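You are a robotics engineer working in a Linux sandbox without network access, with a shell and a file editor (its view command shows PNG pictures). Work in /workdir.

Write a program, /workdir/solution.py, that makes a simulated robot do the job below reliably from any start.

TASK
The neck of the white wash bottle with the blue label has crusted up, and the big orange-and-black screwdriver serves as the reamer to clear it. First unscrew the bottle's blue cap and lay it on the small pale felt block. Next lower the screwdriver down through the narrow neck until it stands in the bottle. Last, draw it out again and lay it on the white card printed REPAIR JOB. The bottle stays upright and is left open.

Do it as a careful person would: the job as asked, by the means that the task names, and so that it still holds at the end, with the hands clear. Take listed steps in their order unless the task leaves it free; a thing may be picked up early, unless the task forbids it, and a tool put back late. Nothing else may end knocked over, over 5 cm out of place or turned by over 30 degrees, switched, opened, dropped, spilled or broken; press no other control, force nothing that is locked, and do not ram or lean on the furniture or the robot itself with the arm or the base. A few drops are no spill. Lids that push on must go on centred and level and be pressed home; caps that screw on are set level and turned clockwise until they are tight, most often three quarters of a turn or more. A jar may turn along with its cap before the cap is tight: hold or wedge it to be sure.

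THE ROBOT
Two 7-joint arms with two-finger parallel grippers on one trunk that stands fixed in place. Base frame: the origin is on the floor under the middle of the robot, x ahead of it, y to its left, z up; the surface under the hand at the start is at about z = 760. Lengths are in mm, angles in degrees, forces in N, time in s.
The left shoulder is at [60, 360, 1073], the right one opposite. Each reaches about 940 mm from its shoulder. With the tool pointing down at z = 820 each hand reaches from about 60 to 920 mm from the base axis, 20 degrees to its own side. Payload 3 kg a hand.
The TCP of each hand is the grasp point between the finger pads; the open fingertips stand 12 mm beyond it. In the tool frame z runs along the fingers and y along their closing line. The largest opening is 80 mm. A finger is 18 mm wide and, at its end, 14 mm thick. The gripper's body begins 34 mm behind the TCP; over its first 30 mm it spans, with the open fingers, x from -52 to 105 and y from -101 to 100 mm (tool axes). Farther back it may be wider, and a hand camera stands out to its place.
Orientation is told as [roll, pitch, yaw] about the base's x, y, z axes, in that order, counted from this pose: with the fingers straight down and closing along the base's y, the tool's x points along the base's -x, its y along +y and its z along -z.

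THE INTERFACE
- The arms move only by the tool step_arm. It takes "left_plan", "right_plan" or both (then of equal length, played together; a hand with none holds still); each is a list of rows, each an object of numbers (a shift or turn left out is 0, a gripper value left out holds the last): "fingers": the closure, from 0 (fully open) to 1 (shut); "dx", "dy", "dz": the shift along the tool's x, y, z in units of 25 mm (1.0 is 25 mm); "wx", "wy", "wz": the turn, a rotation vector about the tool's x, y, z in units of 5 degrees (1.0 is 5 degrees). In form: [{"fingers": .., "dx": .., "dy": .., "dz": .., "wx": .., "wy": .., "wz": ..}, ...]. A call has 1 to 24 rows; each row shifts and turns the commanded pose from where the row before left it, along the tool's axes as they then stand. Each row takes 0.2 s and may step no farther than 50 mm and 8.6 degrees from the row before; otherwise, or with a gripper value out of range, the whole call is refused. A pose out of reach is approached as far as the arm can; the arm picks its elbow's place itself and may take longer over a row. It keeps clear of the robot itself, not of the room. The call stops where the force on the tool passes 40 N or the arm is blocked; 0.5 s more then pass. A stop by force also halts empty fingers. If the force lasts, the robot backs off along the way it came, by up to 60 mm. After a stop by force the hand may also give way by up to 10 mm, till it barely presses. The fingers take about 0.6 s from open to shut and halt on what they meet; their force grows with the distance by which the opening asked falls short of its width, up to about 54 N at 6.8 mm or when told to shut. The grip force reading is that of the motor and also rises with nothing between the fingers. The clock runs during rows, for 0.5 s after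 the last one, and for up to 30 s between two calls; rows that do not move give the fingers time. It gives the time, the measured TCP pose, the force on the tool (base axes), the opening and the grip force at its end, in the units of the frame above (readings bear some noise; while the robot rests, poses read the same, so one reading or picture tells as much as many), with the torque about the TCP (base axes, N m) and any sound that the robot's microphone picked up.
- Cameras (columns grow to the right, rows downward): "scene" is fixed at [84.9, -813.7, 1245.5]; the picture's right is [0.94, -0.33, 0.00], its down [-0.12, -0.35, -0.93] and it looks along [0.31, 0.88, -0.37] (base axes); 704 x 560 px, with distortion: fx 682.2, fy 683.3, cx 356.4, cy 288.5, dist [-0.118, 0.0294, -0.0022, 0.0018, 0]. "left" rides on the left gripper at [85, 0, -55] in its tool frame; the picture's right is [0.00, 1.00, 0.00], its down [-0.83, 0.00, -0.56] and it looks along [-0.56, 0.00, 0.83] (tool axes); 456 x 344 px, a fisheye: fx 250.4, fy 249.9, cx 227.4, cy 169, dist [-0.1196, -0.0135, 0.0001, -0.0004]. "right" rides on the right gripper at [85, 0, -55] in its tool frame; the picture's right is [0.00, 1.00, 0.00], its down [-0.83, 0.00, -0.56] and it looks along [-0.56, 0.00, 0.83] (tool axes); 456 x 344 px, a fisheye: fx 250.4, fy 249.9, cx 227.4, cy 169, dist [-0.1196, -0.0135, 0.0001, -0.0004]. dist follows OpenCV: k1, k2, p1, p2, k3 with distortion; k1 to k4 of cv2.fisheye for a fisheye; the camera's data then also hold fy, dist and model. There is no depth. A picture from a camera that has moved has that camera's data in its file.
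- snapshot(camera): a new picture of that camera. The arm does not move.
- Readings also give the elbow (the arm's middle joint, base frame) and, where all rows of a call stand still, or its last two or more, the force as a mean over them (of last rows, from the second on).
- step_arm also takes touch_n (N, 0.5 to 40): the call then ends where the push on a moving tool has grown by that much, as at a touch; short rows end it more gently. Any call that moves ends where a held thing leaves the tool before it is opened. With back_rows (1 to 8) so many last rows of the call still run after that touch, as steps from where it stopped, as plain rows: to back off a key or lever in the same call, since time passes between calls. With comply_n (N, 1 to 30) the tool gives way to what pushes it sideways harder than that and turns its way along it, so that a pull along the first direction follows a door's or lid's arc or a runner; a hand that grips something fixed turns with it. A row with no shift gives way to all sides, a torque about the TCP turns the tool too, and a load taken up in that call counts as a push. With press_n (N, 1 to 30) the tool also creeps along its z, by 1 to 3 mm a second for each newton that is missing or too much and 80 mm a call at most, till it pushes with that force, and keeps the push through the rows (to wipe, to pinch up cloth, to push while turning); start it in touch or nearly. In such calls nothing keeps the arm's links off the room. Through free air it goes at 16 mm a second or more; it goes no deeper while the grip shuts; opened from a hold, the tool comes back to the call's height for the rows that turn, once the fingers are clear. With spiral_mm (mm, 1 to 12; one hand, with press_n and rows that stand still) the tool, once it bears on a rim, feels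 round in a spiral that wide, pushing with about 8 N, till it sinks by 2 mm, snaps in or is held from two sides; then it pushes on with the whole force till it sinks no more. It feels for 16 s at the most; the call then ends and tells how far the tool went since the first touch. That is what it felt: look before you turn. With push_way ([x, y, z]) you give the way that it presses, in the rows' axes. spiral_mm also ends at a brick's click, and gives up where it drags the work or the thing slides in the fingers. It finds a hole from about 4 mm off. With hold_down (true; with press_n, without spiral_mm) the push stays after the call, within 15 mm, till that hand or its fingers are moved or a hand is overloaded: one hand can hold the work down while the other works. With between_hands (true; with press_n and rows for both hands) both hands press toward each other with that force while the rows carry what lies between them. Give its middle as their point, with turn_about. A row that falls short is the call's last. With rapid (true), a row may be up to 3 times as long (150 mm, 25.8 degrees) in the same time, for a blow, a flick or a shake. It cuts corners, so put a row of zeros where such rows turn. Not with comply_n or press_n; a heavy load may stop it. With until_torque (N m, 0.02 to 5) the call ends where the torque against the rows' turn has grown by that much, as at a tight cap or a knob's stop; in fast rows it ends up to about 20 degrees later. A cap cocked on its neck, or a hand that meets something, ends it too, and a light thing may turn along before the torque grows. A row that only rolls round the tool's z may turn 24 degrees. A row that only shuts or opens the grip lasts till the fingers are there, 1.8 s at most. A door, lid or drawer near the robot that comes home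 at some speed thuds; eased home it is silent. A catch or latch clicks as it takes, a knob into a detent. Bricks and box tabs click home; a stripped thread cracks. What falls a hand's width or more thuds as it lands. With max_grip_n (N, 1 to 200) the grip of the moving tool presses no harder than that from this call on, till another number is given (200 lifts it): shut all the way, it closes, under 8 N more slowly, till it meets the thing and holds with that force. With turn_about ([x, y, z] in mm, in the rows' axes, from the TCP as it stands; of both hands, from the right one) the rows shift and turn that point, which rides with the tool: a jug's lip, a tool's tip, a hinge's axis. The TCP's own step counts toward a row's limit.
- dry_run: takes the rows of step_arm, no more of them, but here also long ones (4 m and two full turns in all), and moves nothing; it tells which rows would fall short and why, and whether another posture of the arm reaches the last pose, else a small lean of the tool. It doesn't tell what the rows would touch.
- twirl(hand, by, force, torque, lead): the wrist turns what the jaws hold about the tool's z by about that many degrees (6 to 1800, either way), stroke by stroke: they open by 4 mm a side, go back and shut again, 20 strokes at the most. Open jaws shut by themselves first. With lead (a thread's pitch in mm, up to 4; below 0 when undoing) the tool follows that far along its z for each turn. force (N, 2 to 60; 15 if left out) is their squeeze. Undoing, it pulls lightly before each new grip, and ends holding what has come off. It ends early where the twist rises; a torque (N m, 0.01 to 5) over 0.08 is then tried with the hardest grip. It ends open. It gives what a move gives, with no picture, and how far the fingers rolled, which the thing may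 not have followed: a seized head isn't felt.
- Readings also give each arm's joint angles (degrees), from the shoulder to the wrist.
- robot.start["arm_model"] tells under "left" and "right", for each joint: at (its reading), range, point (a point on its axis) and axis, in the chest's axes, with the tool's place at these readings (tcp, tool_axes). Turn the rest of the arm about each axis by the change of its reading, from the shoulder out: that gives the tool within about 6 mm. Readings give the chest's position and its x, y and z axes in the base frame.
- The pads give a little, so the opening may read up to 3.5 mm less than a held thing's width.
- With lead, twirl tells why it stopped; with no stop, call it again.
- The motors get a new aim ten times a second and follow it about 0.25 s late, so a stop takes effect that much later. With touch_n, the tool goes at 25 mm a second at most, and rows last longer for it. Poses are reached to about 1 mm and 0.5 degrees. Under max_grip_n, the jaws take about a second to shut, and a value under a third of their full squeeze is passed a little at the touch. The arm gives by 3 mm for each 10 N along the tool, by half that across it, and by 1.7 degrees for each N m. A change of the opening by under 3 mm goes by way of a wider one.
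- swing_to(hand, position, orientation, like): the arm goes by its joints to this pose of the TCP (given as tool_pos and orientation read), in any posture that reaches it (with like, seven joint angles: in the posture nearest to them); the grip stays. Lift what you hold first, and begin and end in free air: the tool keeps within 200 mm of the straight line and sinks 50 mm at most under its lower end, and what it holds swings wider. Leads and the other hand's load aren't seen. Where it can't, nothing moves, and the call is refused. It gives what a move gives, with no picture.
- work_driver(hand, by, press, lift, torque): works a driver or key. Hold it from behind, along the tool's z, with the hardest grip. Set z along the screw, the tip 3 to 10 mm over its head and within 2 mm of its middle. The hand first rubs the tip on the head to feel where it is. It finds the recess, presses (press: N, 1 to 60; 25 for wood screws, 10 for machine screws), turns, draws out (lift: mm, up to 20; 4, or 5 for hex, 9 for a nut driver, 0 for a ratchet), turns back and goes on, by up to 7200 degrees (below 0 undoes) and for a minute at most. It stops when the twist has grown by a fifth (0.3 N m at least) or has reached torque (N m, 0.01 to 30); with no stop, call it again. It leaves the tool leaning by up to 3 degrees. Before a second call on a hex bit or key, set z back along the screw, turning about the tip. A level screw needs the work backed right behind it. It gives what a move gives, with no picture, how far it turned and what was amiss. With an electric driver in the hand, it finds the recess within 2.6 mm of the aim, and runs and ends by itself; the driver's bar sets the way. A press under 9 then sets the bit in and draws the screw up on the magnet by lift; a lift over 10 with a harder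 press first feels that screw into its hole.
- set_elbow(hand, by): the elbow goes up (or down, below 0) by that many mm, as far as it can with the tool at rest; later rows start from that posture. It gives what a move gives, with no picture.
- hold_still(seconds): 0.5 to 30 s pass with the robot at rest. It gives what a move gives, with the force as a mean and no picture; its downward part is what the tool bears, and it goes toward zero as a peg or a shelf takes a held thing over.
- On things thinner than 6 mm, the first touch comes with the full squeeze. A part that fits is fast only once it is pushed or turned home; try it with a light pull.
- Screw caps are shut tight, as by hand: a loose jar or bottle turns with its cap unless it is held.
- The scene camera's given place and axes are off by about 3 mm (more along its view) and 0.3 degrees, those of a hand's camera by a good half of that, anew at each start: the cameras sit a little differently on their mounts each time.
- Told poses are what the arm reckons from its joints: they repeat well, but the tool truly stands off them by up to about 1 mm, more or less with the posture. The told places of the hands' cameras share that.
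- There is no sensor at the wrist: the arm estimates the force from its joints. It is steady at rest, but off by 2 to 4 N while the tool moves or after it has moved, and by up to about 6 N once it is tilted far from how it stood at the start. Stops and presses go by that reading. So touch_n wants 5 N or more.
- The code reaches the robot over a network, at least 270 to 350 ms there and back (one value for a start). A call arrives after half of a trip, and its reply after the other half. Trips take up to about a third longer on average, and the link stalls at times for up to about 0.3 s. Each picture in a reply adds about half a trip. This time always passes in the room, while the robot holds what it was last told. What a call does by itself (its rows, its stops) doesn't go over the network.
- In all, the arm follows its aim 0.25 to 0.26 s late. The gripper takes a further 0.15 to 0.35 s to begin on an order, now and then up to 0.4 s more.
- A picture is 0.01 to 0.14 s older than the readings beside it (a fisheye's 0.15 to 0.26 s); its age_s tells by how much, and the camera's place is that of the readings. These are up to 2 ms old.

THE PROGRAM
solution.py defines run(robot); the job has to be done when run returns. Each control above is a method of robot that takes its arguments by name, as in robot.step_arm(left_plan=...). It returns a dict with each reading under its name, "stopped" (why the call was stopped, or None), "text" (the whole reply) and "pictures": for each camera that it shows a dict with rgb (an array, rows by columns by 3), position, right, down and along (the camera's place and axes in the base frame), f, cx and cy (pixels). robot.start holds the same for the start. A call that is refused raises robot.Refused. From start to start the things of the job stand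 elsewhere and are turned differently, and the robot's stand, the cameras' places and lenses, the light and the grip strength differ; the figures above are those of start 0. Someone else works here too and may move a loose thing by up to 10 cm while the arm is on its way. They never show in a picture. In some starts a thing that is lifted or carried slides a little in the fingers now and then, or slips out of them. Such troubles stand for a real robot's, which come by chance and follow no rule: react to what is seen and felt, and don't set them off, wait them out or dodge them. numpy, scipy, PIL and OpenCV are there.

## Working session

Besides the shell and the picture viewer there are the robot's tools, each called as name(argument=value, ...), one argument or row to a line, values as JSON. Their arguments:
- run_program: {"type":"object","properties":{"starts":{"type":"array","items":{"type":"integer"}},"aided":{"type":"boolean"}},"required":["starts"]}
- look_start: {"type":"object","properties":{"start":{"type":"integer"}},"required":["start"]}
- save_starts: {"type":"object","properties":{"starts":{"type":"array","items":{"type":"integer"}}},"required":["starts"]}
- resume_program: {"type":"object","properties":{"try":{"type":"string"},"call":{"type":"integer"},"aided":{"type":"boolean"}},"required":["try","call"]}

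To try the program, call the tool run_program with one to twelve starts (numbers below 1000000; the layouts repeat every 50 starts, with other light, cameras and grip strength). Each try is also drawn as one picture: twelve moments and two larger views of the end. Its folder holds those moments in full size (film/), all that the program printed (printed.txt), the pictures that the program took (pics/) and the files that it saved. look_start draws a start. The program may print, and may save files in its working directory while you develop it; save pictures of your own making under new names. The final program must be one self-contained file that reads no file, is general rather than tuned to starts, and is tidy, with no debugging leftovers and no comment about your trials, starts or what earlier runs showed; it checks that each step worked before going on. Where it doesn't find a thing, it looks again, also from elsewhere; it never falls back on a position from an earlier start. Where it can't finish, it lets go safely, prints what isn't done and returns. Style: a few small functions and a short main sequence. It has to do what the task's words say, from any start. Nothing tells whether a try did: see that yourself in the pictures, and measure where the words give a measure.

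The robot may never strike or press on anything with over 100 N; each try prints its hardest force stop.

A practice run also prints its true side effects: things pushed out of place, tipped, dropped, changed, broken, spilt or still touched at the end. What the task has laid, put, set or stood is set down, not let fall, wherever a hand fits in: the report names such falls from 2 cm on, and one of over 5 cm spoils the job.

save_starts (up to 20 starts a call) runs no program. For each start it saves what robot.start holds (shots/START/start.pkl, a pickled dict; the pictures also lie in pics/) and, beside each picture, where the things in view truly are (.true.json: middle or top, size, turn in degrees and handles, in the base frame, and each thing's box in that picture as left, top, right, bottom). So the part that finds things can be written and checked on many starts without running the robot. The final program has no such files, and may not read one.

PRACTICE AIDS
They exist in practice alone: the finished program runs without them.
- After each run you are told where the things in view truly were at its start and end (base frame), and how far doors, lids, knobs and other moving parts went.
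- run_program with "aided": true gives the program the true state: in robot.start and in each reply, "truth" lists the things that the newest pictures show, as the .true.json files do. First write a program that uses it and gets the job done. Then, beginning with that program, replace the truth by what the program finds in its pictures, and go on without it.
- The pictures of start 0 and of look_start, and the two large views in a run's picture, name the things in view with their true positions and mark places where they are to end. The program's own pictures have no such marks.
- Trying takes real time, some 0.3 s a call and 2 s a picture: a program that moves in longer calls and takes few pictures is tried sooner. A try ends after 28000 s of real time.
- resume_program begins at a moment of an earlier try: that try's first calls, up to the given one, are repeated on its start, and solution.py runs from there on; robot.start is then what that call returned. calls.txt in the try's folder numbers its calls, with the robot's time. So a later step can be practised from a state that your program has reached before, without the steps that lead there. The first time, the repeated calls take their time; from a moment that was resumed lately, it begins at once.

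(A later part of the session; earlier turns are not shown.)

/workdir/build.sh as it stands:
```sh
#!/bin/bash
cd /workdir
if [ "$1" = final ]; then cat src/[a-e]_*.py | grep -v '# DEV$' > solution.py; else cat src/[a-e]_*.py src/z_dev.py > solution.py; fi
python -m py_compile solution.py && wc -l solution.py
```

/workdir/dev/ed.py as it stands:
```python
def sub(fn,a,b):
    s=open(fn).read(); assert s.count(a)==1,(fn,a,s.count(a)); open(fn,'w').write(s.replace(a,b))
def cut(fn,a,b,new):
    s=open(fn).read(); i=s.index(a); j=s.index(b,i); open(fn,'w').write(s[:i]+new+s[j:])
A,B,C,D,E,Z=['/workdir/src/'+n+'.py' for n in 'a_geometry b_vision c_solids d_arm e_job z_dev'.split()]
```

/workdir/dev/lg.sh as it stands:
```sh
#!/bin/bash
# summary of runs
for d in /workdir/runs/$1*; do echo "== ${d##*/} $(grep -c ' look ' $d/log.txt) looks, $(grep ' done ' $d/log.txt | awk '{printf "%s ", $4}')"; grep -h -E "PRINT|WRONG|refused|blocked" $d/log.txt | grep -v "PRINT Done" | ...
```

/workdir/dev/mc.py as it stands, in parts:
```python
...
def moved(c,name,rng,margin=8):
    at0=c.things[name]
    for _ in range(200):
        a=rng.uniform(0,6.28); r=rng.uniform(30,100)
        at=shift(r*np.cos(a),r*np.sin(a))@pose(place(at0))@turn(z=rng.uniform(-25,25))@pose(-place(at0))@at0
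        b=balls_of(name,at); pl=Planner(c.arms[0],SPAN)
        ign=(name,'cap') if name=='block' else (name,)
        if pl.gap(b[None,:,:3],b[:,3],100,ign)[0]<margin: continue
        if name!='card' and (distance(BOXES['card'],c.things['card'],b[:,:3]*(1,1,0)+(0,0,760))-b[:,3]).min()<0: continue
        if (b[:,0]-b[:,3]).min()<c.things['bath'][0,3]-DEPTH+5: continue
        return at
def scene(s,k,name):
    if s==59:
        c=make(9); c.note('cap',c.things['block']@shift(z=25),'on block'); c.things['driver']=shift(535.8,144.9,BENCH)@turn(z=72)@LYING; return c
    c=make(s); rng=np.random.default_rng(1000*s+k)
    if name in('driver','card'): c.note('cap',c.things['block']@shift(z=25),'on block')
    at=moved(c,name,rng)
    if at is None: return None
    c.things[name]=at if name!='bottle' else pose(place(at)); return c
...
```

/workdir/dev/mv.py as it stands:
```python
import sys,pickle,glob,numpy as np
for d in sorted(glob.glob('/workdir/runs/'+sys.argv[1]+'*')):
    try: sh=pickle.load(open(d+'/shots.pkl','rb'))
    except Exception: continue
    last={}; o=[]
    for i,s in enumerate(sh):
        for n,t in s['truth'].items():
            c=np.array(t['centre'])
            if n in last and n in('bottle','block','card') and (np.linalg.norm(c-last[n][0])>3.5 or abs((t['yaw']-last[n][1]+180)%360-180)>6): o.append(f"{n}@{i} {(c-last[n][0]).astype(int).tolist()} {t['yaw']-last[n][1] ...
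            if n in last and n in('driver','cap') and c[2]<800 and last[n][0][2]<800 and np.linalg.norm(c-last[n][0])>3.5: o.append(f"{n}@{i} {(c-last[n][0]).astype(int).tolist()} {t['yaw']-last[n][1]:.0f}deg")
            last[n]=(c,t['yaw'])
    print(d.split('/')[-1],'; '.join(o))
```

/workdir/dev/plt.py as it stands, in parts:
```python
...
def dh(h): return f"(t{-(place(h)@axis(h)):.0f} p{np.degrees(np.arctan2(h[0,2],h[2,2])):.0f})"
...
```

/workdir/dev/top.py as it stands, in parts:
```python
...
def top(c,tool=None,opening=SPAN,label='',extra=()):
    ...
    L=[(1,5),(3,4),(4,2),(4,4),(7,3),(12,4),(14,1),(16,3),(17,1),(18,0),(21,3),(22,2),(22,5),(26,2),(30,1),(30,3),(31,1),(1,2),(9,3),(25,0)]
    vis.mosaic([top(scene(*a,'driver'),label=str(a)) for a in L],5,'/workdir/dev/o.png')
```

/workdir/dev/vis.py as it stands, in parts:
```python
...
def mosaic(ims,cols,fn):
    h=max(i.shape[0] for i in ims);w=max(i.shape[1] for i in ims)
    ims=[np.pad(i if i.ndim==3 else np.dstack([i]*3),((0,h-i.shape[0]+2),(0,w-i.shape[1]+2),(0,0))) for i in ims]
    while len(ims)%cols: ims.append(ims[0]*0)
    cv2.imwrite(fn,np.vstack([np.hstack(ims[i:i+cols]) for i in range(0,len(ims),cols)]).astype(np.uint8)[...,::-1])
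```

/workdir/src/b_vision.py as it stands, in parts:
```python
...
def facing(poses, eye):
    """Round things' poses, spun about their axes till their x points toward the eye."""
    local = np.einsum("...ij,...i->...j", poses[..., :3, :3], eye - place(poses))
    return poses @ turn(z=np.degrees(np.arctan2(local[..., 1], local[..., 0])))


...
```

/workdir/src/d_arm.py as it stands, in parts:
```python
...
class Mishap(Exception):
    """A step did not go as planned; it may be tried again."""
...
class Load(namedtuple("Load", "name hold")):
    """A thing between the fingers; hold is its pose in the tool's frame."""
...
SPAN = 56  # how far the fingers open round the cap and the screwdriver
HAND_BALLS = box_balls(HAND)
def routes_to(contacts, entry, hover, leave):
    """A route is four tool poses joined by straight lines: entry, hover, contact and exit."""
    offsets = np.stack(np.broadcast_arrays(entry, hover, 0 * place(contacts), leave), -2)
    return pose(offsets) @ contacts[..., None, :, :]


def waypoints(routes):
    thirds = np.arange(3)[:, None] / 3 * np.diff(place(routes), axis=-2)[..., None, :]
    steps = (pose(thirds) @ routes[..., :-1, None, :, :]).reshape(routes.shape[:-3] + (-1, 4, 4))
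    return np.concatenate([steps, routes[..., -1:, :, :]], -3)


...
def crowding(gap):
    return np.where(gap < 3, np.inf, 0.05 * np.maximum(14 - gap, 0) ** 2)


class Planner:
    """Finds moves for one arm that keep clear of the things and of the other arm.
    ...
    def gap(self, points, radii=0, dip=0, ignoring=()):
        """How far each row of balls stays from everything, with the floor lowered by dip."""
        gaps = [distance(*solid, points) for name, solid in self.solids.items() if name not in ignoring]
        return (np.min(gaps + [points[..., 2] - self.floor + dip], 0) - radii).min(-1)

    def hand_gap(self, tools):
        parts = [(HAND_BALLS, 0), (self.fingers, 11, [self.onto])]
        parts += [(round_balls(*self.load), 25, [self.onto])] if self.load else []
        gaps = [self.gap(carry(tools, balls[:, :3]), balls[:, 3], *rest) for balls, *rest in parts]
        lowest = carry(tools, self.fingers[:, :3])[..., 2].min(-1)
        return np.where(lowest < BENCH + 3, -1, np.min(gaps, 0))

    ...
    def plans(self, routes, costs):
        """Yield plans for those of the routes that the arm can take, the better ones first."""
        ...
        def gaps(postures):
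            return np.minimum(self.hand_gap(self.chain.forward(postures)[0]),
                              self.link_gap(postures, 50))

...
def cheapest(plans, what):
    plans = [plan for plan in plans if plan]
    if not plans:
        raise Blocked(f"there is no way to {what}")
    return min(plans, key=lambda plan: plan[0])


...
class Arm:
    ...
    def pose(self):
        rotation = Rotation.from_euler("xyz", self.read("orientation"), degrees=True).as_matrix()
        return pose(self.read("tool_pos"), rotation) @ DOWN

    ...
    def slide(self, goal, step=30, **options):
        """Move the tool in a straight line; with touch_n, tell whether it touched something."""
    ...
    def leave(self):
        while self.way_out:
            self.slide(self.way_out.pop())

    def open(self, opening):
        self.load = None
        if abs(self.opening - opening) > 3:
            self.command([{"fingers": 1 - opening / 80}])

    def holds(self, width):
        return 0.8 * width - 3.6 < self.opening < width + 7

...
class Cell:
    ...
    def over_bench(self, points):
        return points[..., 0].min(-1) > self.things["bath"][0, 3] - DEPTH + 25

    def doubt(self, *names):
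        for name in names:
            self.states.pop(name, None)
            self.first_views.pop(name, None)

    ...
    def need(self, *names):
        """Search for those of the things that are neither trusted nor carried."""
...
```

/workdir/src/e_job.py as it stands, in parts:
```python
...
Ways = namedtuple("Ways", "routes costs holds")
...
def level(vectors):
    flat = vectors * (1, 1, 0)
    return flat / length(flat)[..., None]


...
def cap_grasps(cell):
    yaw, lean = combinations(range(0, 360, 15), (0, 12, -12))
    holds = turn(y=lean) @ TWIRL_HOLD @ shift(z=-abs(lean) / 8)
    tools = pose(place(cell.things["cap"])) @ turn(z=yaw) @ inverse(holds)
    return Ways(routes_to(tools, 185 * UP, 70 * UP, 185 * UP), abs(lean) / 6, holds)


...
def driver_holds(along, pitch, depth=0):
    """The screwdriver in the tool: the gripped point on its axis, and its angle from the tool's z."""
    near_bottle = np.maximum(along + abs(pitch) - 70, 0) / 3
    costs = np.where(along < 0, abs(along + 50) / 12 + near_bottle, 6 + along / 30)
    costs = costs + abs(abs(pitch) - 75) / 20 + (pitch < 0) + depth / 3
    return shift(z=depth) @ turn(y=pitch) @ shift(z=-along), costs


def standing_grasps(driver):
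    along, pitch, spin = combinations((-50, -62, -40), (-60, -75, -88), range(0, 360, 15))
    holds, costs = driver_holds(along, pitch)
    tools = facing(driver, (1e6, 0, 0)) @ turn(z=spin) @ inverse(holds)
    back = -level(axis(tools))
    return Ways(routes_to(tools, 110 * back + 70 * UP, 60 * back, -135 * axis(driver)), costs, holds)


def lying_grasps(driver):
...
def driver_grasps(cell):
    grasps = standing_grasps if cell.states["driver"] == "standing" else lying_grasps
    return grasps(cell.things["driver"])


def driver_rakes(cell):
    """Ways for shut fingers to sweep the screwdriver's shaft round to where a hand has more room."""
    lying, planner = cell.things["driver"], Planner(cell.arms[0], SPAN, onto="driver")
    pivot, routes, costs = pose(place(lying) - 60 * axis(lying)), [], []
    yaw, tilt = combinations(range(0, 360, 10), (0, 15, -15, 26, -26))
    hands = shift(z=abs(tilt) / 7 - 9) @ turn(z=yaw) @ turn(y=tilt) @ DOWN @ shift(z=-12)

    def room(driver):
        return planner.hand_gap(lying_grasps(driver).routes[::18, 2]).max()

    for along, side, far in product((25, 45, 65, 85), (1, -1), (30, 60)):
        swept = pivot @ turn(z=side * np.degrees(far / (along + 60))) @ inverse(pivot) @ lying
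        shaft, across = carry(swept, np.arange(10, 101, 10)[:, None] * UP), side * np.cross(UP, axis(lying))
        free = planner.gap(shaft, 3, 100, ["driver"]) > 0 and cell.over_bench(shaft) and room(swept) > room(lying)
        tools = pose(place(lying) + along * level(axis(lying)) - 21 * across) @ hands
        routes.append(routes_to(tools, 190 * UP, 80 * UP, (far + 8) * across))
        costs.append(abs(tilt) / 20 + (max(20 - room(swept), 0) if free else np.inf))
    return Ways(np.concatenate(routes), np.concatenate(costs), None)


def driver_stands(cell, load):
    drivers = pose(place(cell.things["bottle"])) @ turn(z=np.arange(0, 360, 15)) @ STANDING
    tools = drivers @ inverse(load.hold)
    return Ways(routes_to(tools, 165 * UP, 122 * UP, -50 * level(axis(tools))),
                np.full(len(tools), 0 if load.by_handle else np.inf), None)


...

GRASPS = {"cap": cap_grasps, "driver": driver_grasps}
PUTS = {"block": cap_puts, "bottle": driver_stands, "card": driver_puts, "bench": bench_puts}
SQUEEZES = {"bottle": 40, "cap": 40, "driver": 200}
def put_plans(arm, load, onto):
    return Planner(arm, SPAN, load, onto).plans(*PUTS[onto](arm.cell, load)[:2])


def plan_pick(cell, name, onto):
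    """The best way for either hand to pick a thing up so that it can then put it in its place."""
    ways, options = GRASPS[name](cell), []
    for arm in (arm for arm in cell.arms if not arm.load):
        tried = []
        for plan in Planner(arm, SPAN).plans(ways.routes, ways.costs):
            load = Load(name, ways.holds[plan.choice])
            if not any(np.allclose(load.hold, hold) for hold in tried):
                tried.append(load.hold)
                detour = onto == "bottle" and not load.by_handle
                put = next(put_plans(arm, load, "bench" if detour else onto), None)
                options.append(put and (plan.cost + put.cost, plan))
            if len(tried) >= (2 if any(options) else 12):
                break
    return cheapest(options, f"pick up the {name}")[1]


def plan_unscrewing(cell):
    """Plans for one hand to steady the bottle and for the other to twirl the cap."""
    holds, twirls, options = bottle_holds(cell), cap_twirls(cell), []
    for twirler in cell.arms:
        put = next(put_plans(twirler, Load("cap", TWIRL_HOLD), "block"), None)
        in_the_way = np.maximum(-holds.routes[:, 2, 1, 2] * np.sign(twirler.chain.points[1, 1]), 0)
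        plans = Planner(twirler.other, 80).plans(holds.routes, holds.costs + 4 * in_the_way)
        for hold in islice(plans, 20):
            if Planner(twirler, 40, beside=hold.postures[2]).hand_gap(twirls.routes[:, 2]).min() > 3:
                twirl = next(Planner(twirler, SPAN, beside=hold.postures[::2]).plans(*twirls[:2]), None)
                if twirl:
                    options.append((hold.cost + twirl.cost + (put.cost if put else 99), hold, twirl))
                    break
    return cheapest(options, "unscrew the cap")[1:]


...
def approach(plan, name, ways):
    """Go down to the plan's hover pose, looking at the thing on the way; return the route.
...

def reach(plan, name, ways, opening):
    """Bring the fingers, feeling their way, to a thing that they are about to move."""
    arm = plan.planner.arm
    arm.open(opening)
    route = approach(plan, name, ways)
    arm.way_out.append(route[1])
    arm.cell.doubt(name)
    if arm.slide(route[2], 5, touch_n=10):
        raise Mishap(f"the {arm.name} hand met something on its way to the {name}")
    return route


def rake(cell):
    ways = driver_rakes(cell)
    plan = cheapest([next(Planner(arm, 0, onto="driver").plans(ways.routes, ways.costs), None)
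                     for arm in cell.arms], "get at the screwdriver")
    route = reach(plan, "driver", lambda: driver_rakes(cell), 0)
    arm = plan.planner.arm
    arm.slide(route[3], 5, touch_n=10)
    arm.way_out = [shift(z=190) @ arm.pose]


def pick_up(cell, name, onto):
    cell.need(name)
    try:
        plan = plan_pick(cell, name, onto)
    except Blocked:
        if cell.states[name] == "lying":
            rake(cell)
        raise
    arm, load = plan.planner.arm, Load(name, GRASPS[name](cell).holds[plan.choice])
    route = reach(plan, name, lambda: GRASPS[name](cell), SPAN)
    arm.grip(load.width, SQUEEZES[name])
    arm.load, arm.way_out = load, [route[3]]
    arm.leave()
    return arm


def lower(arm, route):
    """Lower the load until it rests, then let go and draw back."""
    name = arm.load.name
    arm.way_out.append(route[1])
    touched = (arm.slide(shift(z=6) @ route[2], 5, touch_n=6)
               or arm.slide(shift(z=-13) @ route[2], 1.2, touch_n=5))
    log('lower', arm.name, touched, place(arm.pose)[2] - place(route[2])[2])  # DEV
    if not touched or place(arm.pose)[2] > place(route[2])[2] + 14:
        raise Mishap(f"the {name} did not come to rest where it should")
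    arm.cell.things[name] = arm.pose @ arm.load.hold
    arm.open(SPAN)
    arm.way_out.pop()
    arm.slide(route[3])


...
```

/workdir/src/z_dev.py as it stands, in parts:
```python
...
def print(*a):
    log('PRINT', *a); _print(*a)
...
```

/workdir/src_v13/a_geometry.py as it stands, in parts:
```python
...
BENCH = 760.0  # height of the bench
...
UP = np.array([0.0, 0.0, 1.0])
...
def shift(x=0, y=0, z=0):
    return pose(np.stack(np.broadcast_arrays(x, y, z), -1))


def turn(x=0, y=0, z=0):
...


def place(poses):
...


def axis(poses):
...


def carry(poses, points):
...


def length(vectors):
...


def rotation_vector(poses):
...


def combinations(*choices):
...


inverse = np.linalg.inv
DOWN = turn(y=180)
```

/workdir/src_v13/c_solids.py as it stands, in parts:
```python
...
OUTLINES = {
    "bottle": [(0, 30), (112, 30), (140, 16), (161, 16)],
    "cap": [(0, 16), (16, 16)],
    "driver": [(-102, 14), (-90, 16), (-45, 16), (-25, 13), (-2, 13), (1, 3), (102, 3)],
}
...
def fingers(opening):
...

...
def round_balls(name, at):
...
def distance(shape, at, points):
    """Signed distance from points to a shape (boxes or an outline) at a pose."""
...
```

```bash
cd /workdir && dev/lg.sh 015 230; python dev/mv.py '015'
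```

```text
== 015_start59 26 looks, 106.40 185.80 228.50 236.00 242.10 
  8.5 refused L it found no way there; nothing moved
 12.1 PRINT While trying to stand the screwdriver in the bottle: the right hand did not get its grip.
== 015_start63 25 looks, 121.30 179.70 224.70 234.60 240.70 
== 015_start64 25 looks, 129.90 182.90 230.20 239.00 247.20 
== 015_start65 26 looks, 133.80 183.30 227.40 241.30 244.40 
 25.3    WRONG driver [374.0 64.0 917.0 | -0 -179 -6] standing {'name': 'cross screwdriver', 'centre': [375.0, 71.0, 917.0], 'size': [204.0, 34.0, 31.0], 'yaw': 95.0, 'tilt': 84, 'foot_top_z': [813.0, 1022.0], 'handles': [[375.0, 
 26.0    WRONG driver [374.0 64.0 917.0 | -0 -179 -6] standing {'name': 'cross screwdriver', 'centre': [375.0, 71.0, 917.0], 'size': [204.0, 34.0, 31.0], 'yaw': 95.0, 'tilt': 84, 'foot_top_z': [813.0, 1022.0], 'handles': [[375.0, 
== 015_start67 25 looks, 129.70 186.90 232.40 245.50 252.90 
 18.3 refused R it found no way there; nothing moved
== 015_start69 24 looks, 133.70 184.20 228.90 238.60 246.30 
== 015_start71 44 looks, 125.80 280.10 336.40 419.90 424.30 
 16.6    WRONG driver [483.0 88.0 773.0 | -71 72 67] lying {'name': 'cross screwdriver', 'centre': [483.0, 88.0, 775.0], 'size': [204.0, 34.0, 31.0], 'yaw': 89.0, 'tilt': 0, 'foot_top_z': [760.0, 791.0], 'handles': [[483.0, 31.0, 
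 16.6 PRINT While trying to stand the screwdriver in the bottle: the driver is not to be seen where it was.
 23.8 PRINT While trying to stand the screwdriver in the bottle: there is no way to pick up the driver.
 30.0    WRONG driver [471.0 54.0 773.0 | -111 34 105] lying {'name': 'cross screwdriver', 'centre': [471.0, 54.0, 775.0], 'size': [204.0, 34.0, 31.0], 'yaw': 146.0, 'tilt': 0, 'foot_top_z': [760.0, 791.0], 'handles': [[518.0, 23.
 44.9    WRONG cap [368.0 108.0 785.0 | 0 0 0] on block {'name': 'blue bottle cap', 'centre': [368.0, 108.0, 793.0], 'size': [32.0, 32.0, 16.0], 'yaw': -119.0, 'tilt': 0, 'foot_top_z': [785.0, 801.0]}
 47.5 PRINT While trying to see that everything is still in its place: there is no way to pick up the cap.
 48.4    WRONG cap [368.0 108.0 785.0 | 0 0 0] on block {'name': 'blue bottle cap', 'centre': [368.0, 108.0, 793.0], 'size': [32.0, 32.0, 16.0], 'yaw': -119.0, 'tilt': 0, 'foot_top_z': [785.0, 801.0]}
 51.8    WRONG cap [368.0 108.0 785.0 | 0 0 0] on block {'name': 'blue bottle cap', 'centre': [368.0, 108.0, 793.0], 'size': [32.0, 32.0, 16.0], 'yaw': -119.0, 'tilt': 0, 'foot_top_z': [785.0, 801.0]}
 51.9 PRINT While trying to see that everything is still in its place: a thing has moved.
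== 015_start72 37 looks, 135.70 286.40 341.40 352.50 359.60 
 20.6 PRINT While trying to stand the screwdriver in the bottle: the driver slipped out of the left hand.
 27.2 PRINT While trying to stand the screwdriver in the bottle: the driver did not come to rest where it should.
 29.5 PRINT While trying to stand the screwdriver in the bottle: a thing has moved.
== 015_start73 27 looks, 124.70 218.20 260.20 271.80 279.10 
 16.7 PRINT While trying to stand the screwdriver in the bottle: the driver slipped out of the right hand.
== 015_start74 27 looks, 129.40 185.90 236.80 263.00 268.70 
 10.8 refused L it found no way there; nothing moved
 20.7 PRINT While trying to draw the screwdriver out and lay it on the card: a thing has moved.
== 015_start75 24 looks, 104.40 165.30 206.40 217.40 225.70 
== 015_start77 29 looks, 134.10 219.40 266.40 278.00 283.90 
 16.0 PRINT While trying to stand the screwdriver in the bottle: the driver slipped out of the left hand.
015_start59 bottle@8 [-1, 0, 0] 9deg; driver@13 [-5, -64, 0] 0deg
015_start63 
015_start64 
015_start65 bottle@10 [0, 1, 0] 7deg
015_start67 
015_start69 
015_start71 driver@13 [13, -62, 0] -1deg; driver@14 [2, -10, 0] 0deg; cap@17 [-33, -30, 0] -1deg; block@17 [-37, -32, 0] -1deg; driver@17 [-14, -24, 0] 57deg
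015_start72 
015_start73 driver@14 [-3, 6, 0] -1deg
015_start74 
015_start75 
015_start77 driver@16 [5, -13, 0] 1deg
```

```bash
cd /workdir && for s in 59 72 73 77; do echo "== $s"; grep -n -B8 -A1 "PRINT While" runs/015_start$s/log.txt | grep -v " swing \| err " | cut -c1-260; done
```

```text
== 59
89- 11.8 slide R [466 100 857] miss 0.63 0.43 [23 30 25 117 -15 32 -32] F [1 -1 3] 
90- 11.8 look 12 R t 120.50
91- 12.1 recognise driver 1.90 lying [471.2 150.3 773.0 | -72 -71 -68] 1
93- 12.1 slide R [466 100 857] miss 0.57 0.33 [23 30 25 117 -15 33 -32] F [1 -1 3] 
94- 12.1 slide R [466 100 777] miss 0.62 0.38 [26 40 20 114 -20 25 -30] F [0 0 -0] 
95- 12.1 grip right 4.80
96: 12.1 PRINT While trying to stand the screwdriver in the bottle: the right hand did not get its grip.
97- 12.1 slide R [466 100 857] miss 0.88 0.32 [22 30 26 117 -15 33 -33] F [2 2 2] 
== 72
101- 20.3 slide L [464 50 857] miss 0.82 0.25 [16 20 25 127 -28 49 -30] F [-2 1 0] 
102- 20.3 look 14 L t 147.10
103- 20.6 recognise driver 1.87 lying [471.0 100.8 773.0 | -73 -71 -69] 1
105- 20.6 slide L [464 51 857] miss 0.43 0.32 [16 20 25 127 -28 48 -30] F [-1 1 -1] 
106- 20.6 slide L [464 51 777] miss 1.10 0.28 [19 31 20 125 -36 42 -24] F [-2 0 2] 
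107- 20.6 grip left 32.50
108- 20.6 slide L [464 51 967] miss 38.51 0.42 [14 11 27 127 -21 55 -36] F [-0 0 -1] stopped in row 7 (left hand): the held thing left the tool; the commanded pose is now the measured one
109: 20.6 PRINT While trying to stand the screwdriver in the bottle: the driver slipped out of the left hand.
110- 21.1 enter L cost 7.30 [479.3 100.8 1009.6 | -0 -162 -0] gap 142.61 links 73.31 [10 4 19 121 8 71 25]
--
144- 27.2 recognise bottle 2.05 open [472.4 -92.3 760.0 | 0 0 180] 1
146- 27.2 look 21 L t 197.30
147- 27.2 gauge L [471.8 -93.0 1039.2 | -156 -90 1] 0.58 hold [46.1 0.8 18.5 | -0 73 -3] was [46.3 0.4 18.3 | -1 73 -3]
148- 27.2    true {'centre': [477.0, -88.0, 1040.0], 'size': [204.0, 34.0, 31.0], 'yaw': 26.0, 'tilt': 86, 'foot_top_z': [936.0, 1143.0], 'handles': [[472.0, -90.0, 1096.0]]}
149- 27.2 slide L [473 -88 1089] miss 0.34 0.33 [14 15 18 112 71 79 -126] F [-2 -6 -3] 
150- 27.2 slide L [473 -88 973] miss 97.30 0.42 [14 16 18 112 71 78 -128] F [-1 -8 -1] stopped in row 6 (left hand): the force on the tool changed by as much as was asked; the commanded pose now lies on the row's line, as far along as the tool got
151- 27.2 lower left True 103.29
152: 27.2 PRINT While trying to stand the screwdriver in the bottle: the driver did not come to rest where it should.
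153- 27.2 slide L [473 -88 1089] miss 0.55 0.15 [14 15 18 112 72 78 -126] F [-1 -6 -1] 
--
170- 29.3 slide L [465 -85 1089] miss 0.65 0.16 [13 14 18 114 72 78 -127] F [-1 -5 -1] 
171- 29.3 look 23 R t 228.80
172- 29.4 recognise bottle 2.29 open [465.3 -85.0 760.0 | -0 -0 -90] 1
174- 29.4 look 24 L t 228.80
175- 29.5 gauge L [467.9 -84.8 1035.9 | 165 72 4] 0.48 hold [51.0 0.1 13.9 | 7 75 8] was [46.1 0.8 18.5 | -0 73 -3]
176- 29.5    true {'centre': [470.0, -83.0, 1039.0], 'size': [204.0, 34.0, 31.0], 'yaw': 32.0, 'tilt': 84, 'foot_top_z': [936.0, 1143.0], 'handles': [[464.0, -87.0, 1095.0]]}
177: 29.5 PRINT While trying to stand the screwdriver in the bottle: a thing has moved.
178- 29.5 slide L [465 -85 1132] miss 0.47 0.21 [13 10 18 112 72 80 -122] F [-2 -5 -1] 
== 73
99- 16.3 slide R [345 74 857] miss 0.67 0.37 [70 15 -14 139 -29 18 -102] F [-1 1 -0] 
100- 16.3 look 13 R t 148.70
101- 16.6 recognise driver 1.82 lying [395.0 81.5 773.0 | -127 -8 -120] 1
103- 16.6 slide R [345 75 857] miss 1.12 0.52 [70 15 -13 138 -28 19 -103] F [-2 1 -1] 
104- 16.6 slide R [345 75 777] miss 1.67 0.35 [72 29 -17 135 -34 8 -95] F [-0 0 -0] 
105- 16.7 grip right 32.20
106- 16.7 slide R [345 75 967] miss 44.58 0.45 [68 6 -11 139 -26 27 -107] F [0 -1 -1] stopped in row 7 (right hand): the held thing left the tool; the commanded pose is now the measured one
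107: 16.7 PRINT While trying to stand the screwdriver in the bottle: the driver slipped out of the right hand.
108- 17.1 enter L cost 7.20 [403.3 81.5 1009.6 | -0 -162 -0] gap 77.98 links 73.14 [1 -6 33 132 14 69 27]
== 77
112- 15.7 slide L [411 18 857] miss 0.68 0.20 [14 16 28 136 -8 36 34] F [-1 1 0] 
113- 15.7 look 15 L t 154.60
114- 15.9 recognise driver 1.89 lying [362.1 31.7 773.0 | -12 -92 -11] 1
116- 15.9 slide L [410 19 857] miss 0.55 0.45 [14 16 28 136 -8 36 34] F [2 -0 -0] 
117- 15.9 slide L [410 19 777] miss 0.19 0.19 [19 28 22 134 -17 26 39] F [-1 1 1] 
118- 15.9 grip left 32.10
119- 16.0 slide L [410 19 967] miss 24.53 0.56 [12 4 31 135 2 47 28] F [-1 0 1] stopped in row 7 (left hand): the held thing left the tool; the commanded pose is now the measured one
120: 16.0 PRINT While trying to stand the screwdriver in the bottle: the driver slipped out of the left hand.
121- 16.5 enter L cost 7.04 [370.3 31.7 1009.6 | -0 -162 -0] gap 124.87 links 73.31 [10 -5 32 132 16 68 33]
```

```bash
cd /workdir && cat > /tmp/e1.py <<'EOF'
import sys; sys.path.insert(0,'/workdir/dev')
from ed import *
cut(E,'def driver_rakes(cell):','def driver_stands','''def driver_rakes(cell):
    """Ways for both fingers to come down behind the handle and rake it to a roomier place."""
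    lying, planner = cell.things["driver"], Planner(cell.arms[0], SPAN, onto="driver")
    flip, tilt, along = combinations((0, 180), (0, 12, 22, 31), (-45, -38))
    balls, routes, costs = round_balls("driver", lying), [], []
    for side, far in product((1, -1), range(15, 91, 15)):
        across = side * level(np.cross(UP, axis(lying)))
        swept = balls[:, :3] + np.linspace(5, far + 5, 8)[:, None, None] * across
        free = planner.gap(swept, balls[:, 3], 100, ["driver"]).min() > 3 and cell.over_bench(swept[-1])
        planner.solids["driver"] = OUTLINES["driver"], pose(far * across) @ lying
        grasps = lying_grasps(pose(far * across) @ lying)
        ease = (crowding(planner.hand_gap(grasps.routes[::18, 2])) + grasps.costs[::18]).min()
        tips = place(lying) + along[:, None] * level(axis(lying)) - 31 * across
        tools = pose(tips, np.c_[across, np.cross(UP, across), UP]) @ turn(y=tilt) @ turn(z=flip) @ DOWN
        routes.append(routes_to(tools @ shift(z=-12), 190 * UP, 80 * UP, (far + 6) * across))
        costs.append(tilt / 20 + far / 20 + (ease if free else np.inf))
    return Ways(np.concatenate(routes), np.concatenate(costs), None)


''')
sub(E,'''next(Planner(arm, 0, onto="driver").plans''','''next(Planner(arm, SPAN, onto="driver").plans''')
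sub(E,'''lambda: driver_rakes(cell), 0)''','''lambda: driver_rakes(cell), SPAN)''')
sub('/workdir/dev/mc.py',"rng.uniform(-25,25)","rng.uniform(-5,5)")
EOF
python /tmp/e1.py && ./build.sh && cd dev && cat > mc3.py <<'EOF'
from top import *
import vis
def one(a):
    c=scene(*a,'driver'); ims=[]; o=str(a)
    if c is None: return o+' none',[]
    w=driver_grasps(c)
    if Planner(c.arms[0],SPAN).hand_gap(w.routes[::3,2]).max()>6: return o+' easy',[]
    for k in range(2):
        try: p=plan_pick(c,'driver','bottle'); return o+(' pick ' if k else ' tight ')+dh(driver_grasps(c).holds[p.choice]),ims
        except Blocked: pass
        w=driver_rakes(c)
        try: p=cheapest([next(Planner(arm,SPAN,onto='driver').plans(w.routes,w.costs),None) for arm in c.arms],'')
        except Blocked: return o+f' !!stuck {np.isfinite(w.costs).sum()}',ims+[top(c,label=str(a)+' stuck')]
        v=place(p.route[3])-place(p.route[2]); new=pose(v*(1-6/length(v)))@c.things['driver']
        ims.append(top(c,p.route[2],SPAN,str(a),[new])); c.things['driver']=new; o+=f' rake {length(v)-6:.0f} tilt{np.degrees(np.arccos(-p.route[2,2,2].clip(-1,1))):.0f} c{p.cost:.0f}'
    return o+' !!toomany',ims
if __name__=='__main__':
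    L=[(59,0)]+[(s,k) for s in range(35) for k in range(8)]
    with Pool(2) as p: R=p.map(one,L)
    for o,_ in R:
        if 'easy' not in o and 'tight' not in o: print(o)
    print({k:sum(k in o for o,_ in R) for k in ('none','easy','tight','pick','!!')})
    vis.mosaic([im for o,ims in sorted(R,key=lambda r:'!!' not in r[0]) for im in ims][:20],5,'/workdir/dev/o.png')
EOF
time python mc3.py
```

```text
1304 solution.py
(59, 0) !!stuck 0
(1, 0) !!stuck 32
(1, 5) !!stuck 32
(2, 2) !!stuck 32
(2, 6) !!stuck 48
(3, 4) !!stuck 48
(3, 7) rake 30 tilt12 c6 pick (t-50 p71)
(4, 2) !!stuck 32
(4, 4) !!stuck 32
(4, 7) !!stuck 16
(5, 1) rake 30 tilt12 c10 pick (t-50 p-81)
(6, 1) !!stuck 64
(7, 1) !!stuck 32
(7, 3) !!stuck 16
(9, 1) rake 45 tilt22 c6 pick (t-50 p71)
(9, 2) !!stuck 48
(9, 3) rake 45 tilt22 c6 pick (t-50 p71)
(9, 5) rake 45 tilt22 c9 pick (t-50 p71)
(9, 6) rake 30 tilt12 c5 pick (t-50 p71)
(9, 7) rake 30 tilt12 c5 pick (t-50 p71)
(12, 4) !!stuck 0
(14, 1) !!stuck 48
(16, 3) !!stuck 16
(16, 5) !!stuck 16
(17, 0) !!stuck 32
(17, 1) !!stuck 16
(17, 5) !!stuck 32
(18, 4) rake 30 tilt22 c10 pick (t-50 p81)
(21, 3) !!stuck 0
(21, 5) !!stuck 0
(22, 5) !!stuck 0
(22, 6) !!stuck 0
(22, 7) !!stuck 0
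(25, 0) !!stuck 32
(26, 4) rake 30 tilt12 c4 pick (t-50 p71)
(30, 2) !!stuck 32
(30, 3) !!stuck 32
(30, 4) !!stuck 16
(31, 1) !!stuck 48
(31, 6) !!stuck 48
(33, 5) !!stuck 32
{'none': 0, 'easy': 230, 'tight': 10, 'pick': 9, '!!': 32}
real	1m45.852s
user	2m56.940s
sys	0m17.810s
```

View /workdir/dev/o.png

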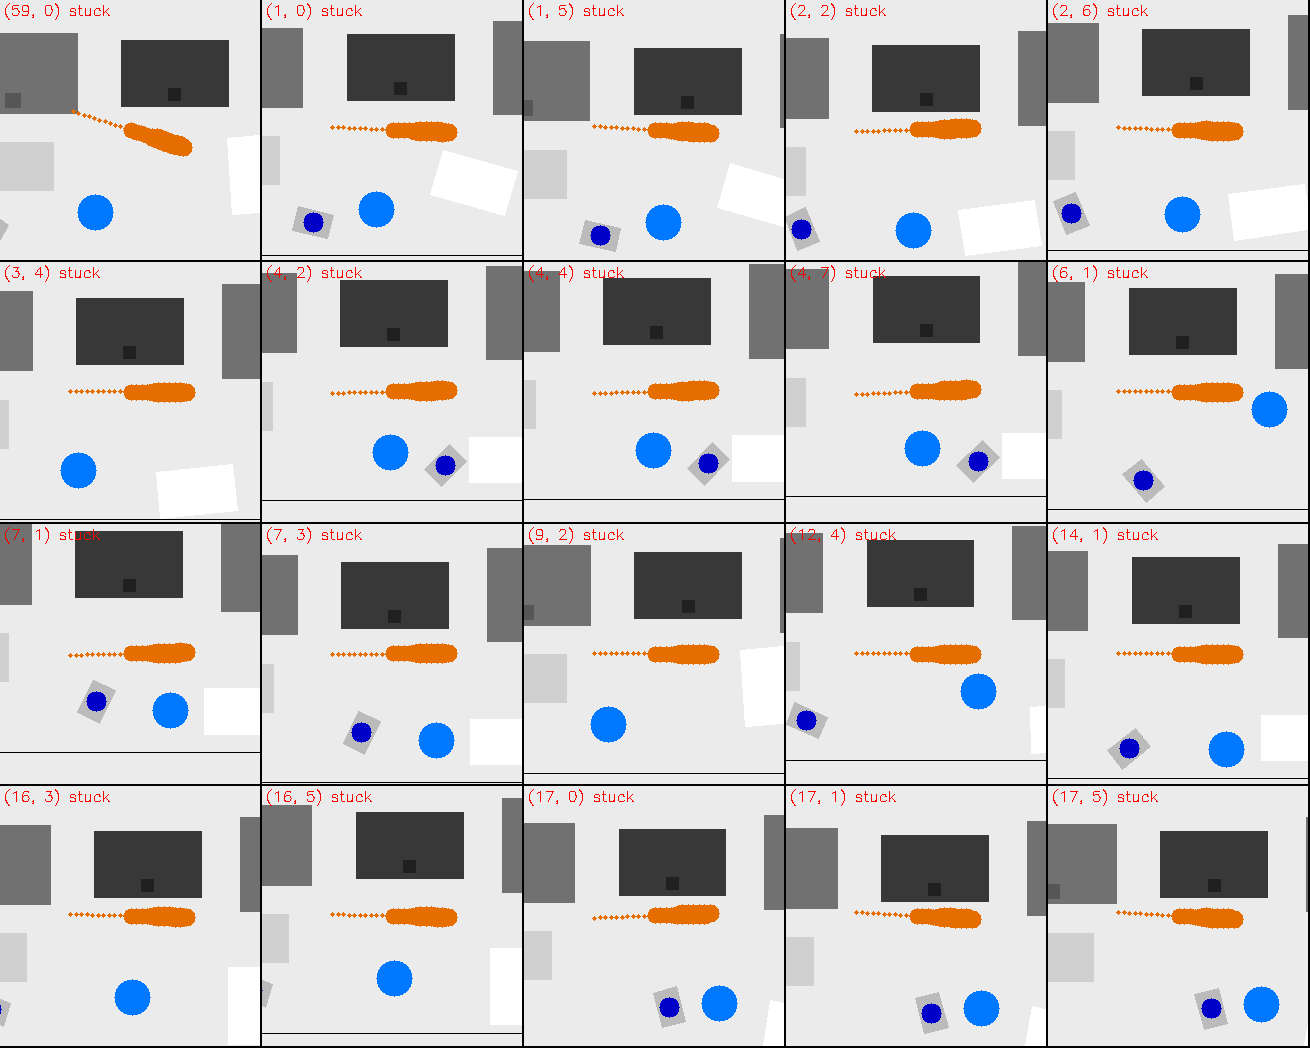

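```bash
cd /workdir/dev && cat > /tmp/t1.py <<'EOF'
import sys; sys.path.insert(0,'/workdir/dev')
from top import *
L=[(1,0),(2,2),(2,6),(3,4),(4,2),(4,4),(6,1),(7,1),(9,2),(14,1),(17,0),(25,0),(30,2),(31,1),(31,6),(33,5)]
for a in L:
    c=scene(*a,'driver'); w=driver_rakes(c); pl=Planner(c.arms[0],SPAN,onto='driver'); ok=np.isfinite(w.costs)
    b=round_balls('driver',c.things['driver']); gaps=pl.gap(b[:,None,:3],b[:,3:],100,('driver',))
    g0=pl.hand_gap(w.routes[ok,2]); g1=pl.hand_gap(waypoints(w.routes[ok])).min(1); i=g1.argmax()
    r=waypoints(w.routes[ok][i]); who={}
    for n,sol in pl.solids.items():
        d=(distance(*sol,carry(r,HAND_BALLS[:,:3]))-HAND_BALLS[:,3]); 
        if d.min()<4: k=np.unravel_index(d.argmin(),d.shape); who[n]=(round(float(d.min())),int(k[0]),HAND_BALLS[k[1],:3].round().tolist())
    print(a,ok.sum(),'contact',g0.max().round(),'route',g1.max().round(),'gaps',gaps[[0,4,8,12,16,20]].round(),who)
EOF
python /tmp/t1.py
```

```text
(1, 0) 32 contact 4.0 route -7.0 gaps [37. 35. 36. 45. 43. 44.] {'bath': (-7, 5, [-49.0, 13.0, -47.0]), 'bottle': (2, 9, [0.0, 62.0, -133.0])}
(2, 2) 32 contact -16.0 route -16.0 gaps [13. 13. 17. 28. 29. 35.] {'bath': (-16, 6, [-49.0, -13.0, -47.0]), 'bottle': (-12, 9, [0.0, 0.0, -175.0])}
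(2, 6) 48 contact 10.0 route -17.0 gaps [45. 43. 45. 54. 52. 58.] {'bath': (-11, 5, [-49.0, 13.0, -47.0]), 'bottle': (-17, 9, [92.0, 0.0, -65.0])}
(3, 4) 48 contact 1.0 route 1.0 gaps [32. 30. 33. 43. 43. 43.] {'bath': (1, 5, [-49.0, 13.0, -47.0])}
(4, 2) 32 contact 4.0 route -1.0 gaps [59. 59. 61. 68. 75. 76.] {'bottle': (-1, 7, [92.0, 0.0, -65.0])}
(4, 4) 32 contact 2.0 route -3.0 gaps [61. 62. 58. 66. 77. 78.] {'bottle': (-3, 7, [92.0, 0.0, -65.0])}
(6, 1) 64 contact -8.0 route -16.0 gaps [21. 46. 49. 59. 59. 59.] {'bottle': (-16, 7, [14.0, -95.0, -66.0])}
(7, 1) 32 contact -8.0 route -16.0 gaps [54. 50. 63. 56. 41. 48.] {'bath': (-16, 6, [92.0, 0.0, -65.0]), 'bottle': (-15, 9, [0.0, 0.0, -162.0])}
(9, 2) 48 contact 10.0 route 2.0 gaps [45. 44. 46. 56. 59. 47.] {'bath': (2, 5, [-49.0, 13.0, -47.0])}
(14, 1) 48 contact 5.0 route -7.0 gaps [35. 34. 37. 47. 47. 49.] {'bath': (-7, 5, [-49.0, 13.0, -47.0]), 'bottle': (-7, 9, [92.0, 0.0, -65.0])}
(17, 0) 32 contact -14.0 route -15.0 gaps [15. 16. 20. 31. 33. 46.] {'bath': (-14, 6, [-49.0, -13.0, -47.0]), 'bottle': (-8, 9, [14.0, -54.0, -104.0]), 'block': (-15, 9, [92.0, 0.0, -65.0]), 'cap': (-11, 8, [92.0, 0.0, -65.0])}
(25, 0) 32 contact -5.0 route -29.0 gaps [65. 63. 64. 74. 73. 70.] {'bath': (-29, 6, [92.0, 0.0, -65.0]), 'bottle': (-23, 9, [0.0, 0.0, -162.0])}
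(30, 2) 32 contact -5.0 route -29.0 gaps [57. 54. 54. 62. 59. 59.] {'bath': (-29, 6, [92.0, 0.0, -65.0]), 'bottle': (-24, 9, [0.0, 0.0, -162.0])}
(31, 1) 48 contact 5.0 route -2.0 gaps [29. 33. 41. 55. 60. 66.] {'bottle': (-2, 9, [0.0, 62.0, -133.0]), 'block': (3, 9, [92.0, 0.0, -65.0])}
(31, 6) 48 contact -7.0 route -7.0 gaps [11. 19. 32. 51. 60. 70.] {'bath': (-7, 5, [-49.0, -13.0, -47.0]), 'bottle': (4, 9, [0.0, 75.0, -133.0]), 'block': (0, 9, [92.0, 0.0, -65.0])}
(33, 5) 32 contact -21.0 route -21.0 gaps [15. 11. 11. 17. 14. 34.] {'bath': (-21, 6, [-49.0, 13.0, -47.0]), 'block': (-12, 9, [92.0, 0.0, -65.0]), 'cap': (-9, 9, [92.0, 0.0, -65.0])}
```

```bash
cd /workdir/dev && cat > mc4.py <<'EOF'
from top import *
import vis
def loose(cell,opening,alongs,pitches,rolls,asides,skews,depths=(1,)):
    along,pitch,roll,aside,skew,depth=combinations(alongs,pitches,rolls,asides,skews,depths)
    holds,costs=driver_holds(along,pitch,depth); d=facing(cell.things['driver'],1e6*UP)
    p=pose(place(d)+along[:,None]*axis(d)); ac=np.cross(UP,axis(d))
    ds=[pose(f*aside[:,None]*ac)@p@turn(z=skew*f)@inverse(p)@d for f in (1/2,1)]
    tools=ds[-1]@turn(z=roll+180*(pitch<0))@inverse(holds)
    pl=Planner(cell.arms[0],opening)
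    low=carry(tools,pl.fingers[:,:3])[...,2].min(-1); lift=np.maximum(BENCH+3.2-low,0)
    tools=shift(z=lift)@tools; ok=lift<np.where(along<0,9,4)+depth
    g=np.full(len(tools),-99.); i=np.where(ok)[0]
    for k in range(0,len(i),3000): g[i[k:k+3000]]=pl.hand_gap(tools[i[k:k+3000]])
    i=np.where(g>=3)[0]
    if len(i):
        b=round_balls('driver',pose()); pts=np.concatenate([carry(x[i],b[:,:3]) for x in ds],1)
        ok=(pl.gap(pts,np.tile(b[:,3],2),100,('driver',))>2)&cell.over_bench(pts); g[i[~ok]]=-50
    return g.max()
AL=(-80,-65,-50,-35,-20,15,35,55,75,88); P2=[s*p for s in (1,-1) for p in (51,71,91,111)]
def one(a):
    c=scene(*a,'driver')
    return [loose(c,56,AL,P2,(0,7,-7,14,-14),(0,8,-8,20,-20),(0,)),
            loose(c,80,AL,P2,(0,7,-7),(0,10,-10,19,-19,32,-32),(0,)),
            loose(c,80,AL,P2,(0,7,-7),(0,15,-15,26,-26),(15,-15,30,-30)),
            loose(c,80,AL,(71,91,-71,-91),(0,7,-7),(0,8,-8,15,-15),(45,-45,60,-60))]
L=[(59,0),(1,0),(1,5),(2,2),(2,6),(3,4),(3,7),(4,2),(4,4),(4,7),(5,1),(6,1),(7,1),(7,3),(9,1),(9,2),(9,3),(9,5),(9,6),(9,7),(12,4),(14,1),(16,3),(16,5),(17,0),(17,1),(17,5),(18,4),(21,3),(21,5),(22,5),(22,6),(22,7),(25,0),(26,4),(30,2),(30,3),(30,4),(31,1),(31,6),(33,5)]
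if __name__=='__main__':
    with Pool(2) as p: R=np.array(p.map(one,L))
    for a,r in zip(L,R): print(a,r.round())
    print([(R[:,:k]>=3).any(1).sum() for k in (1,2,3,4)],len(L))
EOF
time python mc4.py
```

```text
(59, 0) [-2.  2.  7.  3.]
(1, 0) [-7. -6.  8.  3.]
(1, 5) [ 5.  8.  7. -0.]
(2, 2) [-0.  0.  2.  2.]
(2, 6) [ 9.  9. 12.  3.]
(3, 4) [-2. -2.  3.  2.]
(3, 7) [ 1.  5. 12.  3.]
(4, 2) [-2.  6. 12.  6.]
(4, 4) [-0.  6. 12.  6.]
(4, 7) [ 6.  7. 12.  6.]
(5, 1) [1. 5. 9. 7.]
(6, 1) [-6. -4. 10.  7.]
(7, 1) [9. 8. 9. 3.]
(7, 3) [-6. -7.  4.  2.]
(9, 1) [-2.  6. 12.  9.]
(9, 2) [5. 7. 6. 4.]
(9, 3) [-0.  5. 11.  8.]
(9, 5) [ 4.  4. 11.  8.]
(9, 6) [ 6.  7. 12. 11.]
(9, 7) [ 6.  7. 12. 12.]
(12, 4) [-0.  3. 12.  5.]
(14, 1) [-6. -6. 12.  3.]
(16, 3) [ 7. 10.  1.  2.]
(16, 5) [ 9. 10. 12.  3.]
(17, 0) [12. 12.  2.  1.]
(17, 1) [6. 8. 2. 0.]
(17, 5) [5. 5. 3. 2.]
(18, 4) [-2. -0.  6. 10.]
(21, 3) [-2.  5.  8.  3.]
(21, 5) [ 3.  6. 11.  3.]
(22, 5) [-4. -4. 12.  3.]
(22, 6) [-1.  0.  8.  2.]
(22, 7) [0. 1. 8. 3.]
(25, 0) [-1.  6.  8.  8.]
(26, 4) [ 6.  8. 12. 12.]
(30, 2) [-5. -4. 11.  3.]
(30, 3) [ 6.  7. 10.  2.]
(30, 4) [11. 11.  8.  3.]
(31, 1) [6. 6. 8. 3.]
(31, 6) [0. 1. 2. 3.]
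(33, 5) [3. 6. 2. 1.]
[np.int64(18), np.int64(27), np.int64(38), np.int64(38)] 41
real	0m29.114s
user	0m46.811s
sys	0m4.982s
```

```bash
cd /workdir && cat > /tmp/e1.py <<'EOF'
import sys; sys.path.insert(0,'/workdir/dev')
from ed import *
cut(E,'def standing_grasps(driver):','def driver_stands','''def standing_grasps(cell):
    along, pitch, spin = combinations((-50, -62, -40), (-60, -75, -88), range(0, 360, 15))
    driver, (holds, costs) = cell.things["driver"], driver_holds(along, pitch)
    tools = facing(driver, (1e6, 0, 0)) @ turn(z=spin) @ inverse(holds)
    back = -level(axis(tools))
    return Ways(routes_to(tools, 110 * back + 70 * UP, 60 * back, -135 * axis(driver)), costs, holds)


def lying_grasps(cell, pitches, asides, skews):
    """Fingers that stand aside of the screwdriver, or askew, draw it to them as they close."""
    along, pitch, side, roll, aside, skew = combinations(
        (*range(-80, -19, 10), 15, 35, 55, 75), pitches, (1, -1), (0, 7, -7), asides, skews)
    holds, costs = driver_holds(along, side * pitch, 1 + abs(roll) / 3)
    driver, balls = facing(cell.things["driver"], 1e6 * UP), round_balls("driver", pose())
    grip = driver @ shift(y=aside, z=along)
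    drawn = pose(place(grip)) @ turn(z=skew) @ pose(-place(grip)) @ grip @ shift(z=-along)
    path = np.hstack([carry(share * drawn + (1 - share) * driver, balls[:, :3]) for share in (0.5, 1)])
    gaps = Planner(cell.arms[0], SPAN).gap(path, np.tile(balls[:, 3], 2), 100, ["driver"])
    free = (gaps > 2) & cell.over_bench(path) | (abs(aside) + abs(skew) <= 5)
    tools = drawn @ turn(z=roll + 180 * (side < 0)) @ inverse(holds)
    costs = costs + abs(roll) / 5 + abs(aside) / 20 + abs(skew) / 10
    return Ways(routes_to(tools, 190 * UP, 80 * UP, 190 * UP), np.where(free, costs, np.inf), holds)


def grasps(cell, name, opening):
    if name == "cap":
        return cap_grasps(cell)
    if cell.states[name] == "standing":
        return standing_grasps(cell)
    if opening == SPAN:
        return lying_grasps(cell, range(41, 122, 10), (0, 5, -5), [0])
    return lying_grasps(cell, range(51, 112, 20), range(-27, 28, 9), range(-30, 31, 15))


''')
sub(E,'''GRASPS = {"cap": cap_grasps, "driver": driver_grasps}\n''','')
cut(E,'def plan_pick(','def plan_unscrewing','''def plan_pick(cell, name, onto, opening):
    """The best way for either hand to pick a thing up so that it can then put it in its place."""
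    ways, options = grasps(cell, name, opening), []
    for arm in (arm for arm in cell.arms if not arm.load):
        tried = []
        for plan in Planner(arm, opening).plans(ways.routes, ways.costs):
            load = Load(name, ways.holds[plan.choice])
            if not any(np.allclose(load.hold, hold) for hold in tried):
                tried.append(load.hold)
                detour = onto == "bottle" and not load.by_handle
                put = next(put_plans(arm, load, "bench" if detour else onto), None)
                options.append(put and (plan.cost + put.cost, plan, load, opening))
            if len(tried) >= (2 if any(options) else 12):
                break
    return cheapest(options, f"pick up the {name}")[1:]


''')
cut(E,'def reach(plan','def lower(','''def pick_up(cell, name, onto):
    cell.need(name)
    try:
        plan, load, opening = plan_pick(cell, name, onto, SPAN)
    except Blocked:
        plan, load, opening = plan_pick(cell, name, onto, 80)
    arm = plan.planner.arm
    arm.open(opening)
    route = approach(plan, name, lambda: grasps(cell, name, opening))
    arm.way_out.append(route[1])
    cell.doubt(name)
    if arm.slide(route[2], 5, touch_n=10):
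        raise Mishap(f"the {arm.name} hand met something on its way to the {name}")
    arm.grip(load.width, SQUEEZES[name])
    arm.load, arm.way_out = load, [route[3]]
    arm.leave()
    return arm


''')
EOF
python /tmp/e1.py && ./build.sh && cd dev && cat > mc3.py <<'EOF'
from top import *
import vis
def one(a):
    c=scene(*a,'driver'); o=str(a)
    for op in (SPAN,80):
        try: p,load,_=plan_pick(c,'driver','bottle',op)
        except Blocked: continue
        new=p.route[2]@load.hold; ch=inverse(facing(c.things['driver'],1e6*UP))@facing(new,1e6*UP)
        return o+f' open{op} '+dh(load.hold)+f' skew{length(rotation_vector(ch)):.0f} '+d(p),[top(c,p.route[2],op,o,[new])]
    return o+' !!stuck',[top(c,label=o+' stuck')]
from mc4 import L
if __name__=='__main__':
    with Pool(2) as p: R=p.map(one,L)
    for o,_ in R: print(o)
    print({k:sum(k in o for o,_ in R) for k in ('open56','open80','!!')})
    vis.mosaic([im for o,ims in sorted(R,key=lambda r:'!!' not in r[0]) for im in ims][:20],5,'/workdir/dev/o.png')
EOF
time python mc3.py
```

```text
1276 solution.py
(59, 0) !!stuck
(1, 0) !!stuck
(1, 5) !!stuck
(2, 2) !!stuck
(2, 6) !!stuck
(3, 4) !!stuck
(3, 7) open80 (t-71 p51) skew30 L c12.2 g6
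(4, 2) !!stuck
(4, 4) open80 (t-20 p-91) skew30 R c17.0 g4
(4, 7) !!stuck
(5, 1) open80 (t-70 p71) skew30 R c8.3 g10
(6, 1) !!stuck
(7, 1) open80 (t-20 p91) skew15 L c13.7 g4
(7, 3) !!stuck
(9, 1) !!stuck
(9, 2) !!stuck
(9, 3) !!stuck
(9, 5) open80 (t-71 p51) skew30 L c13.4 g4
(9, 6) open80 (t-80 p71) skew30 L c9.5 g9
(9, 7) open80 (t-80 p71) skew30 L c9.5 g9
(12, 4) open80 (t-20 p91) skew30 L c14.9 g4
(14, 1) !!stuck
(16, 3) !!stuck
(16, 5) !!stuck
(17, 0) !!stuck
(17, 1) !!stuck
(17, 5) !!stuck
(18, 4) open80 (t-80 p91) skew15 R c14.8 g4
(21, 3) !!stuck
(21, 5) !!stuck
(22, 5) !!stuck
(22, 6) !!stuck
(22, 7) !!stuck
(25, 0) open80 (t-81 p51) skew15 R c14.7 g3
(26, 4) open80 (t-60 p71) skew0 L c8.9 g4
(30, 2) !!stuck
(30, 3) !!stuck
(30, 4) !!stuck
(31, 1) !!stuck
(31, 6) !!stuck
(33, 5) !!stuck
{'open56': 0, 'open80': 11, '!!': 30}
real	1m23.429s
user	2m21.471s
sys	0m17.794s
```

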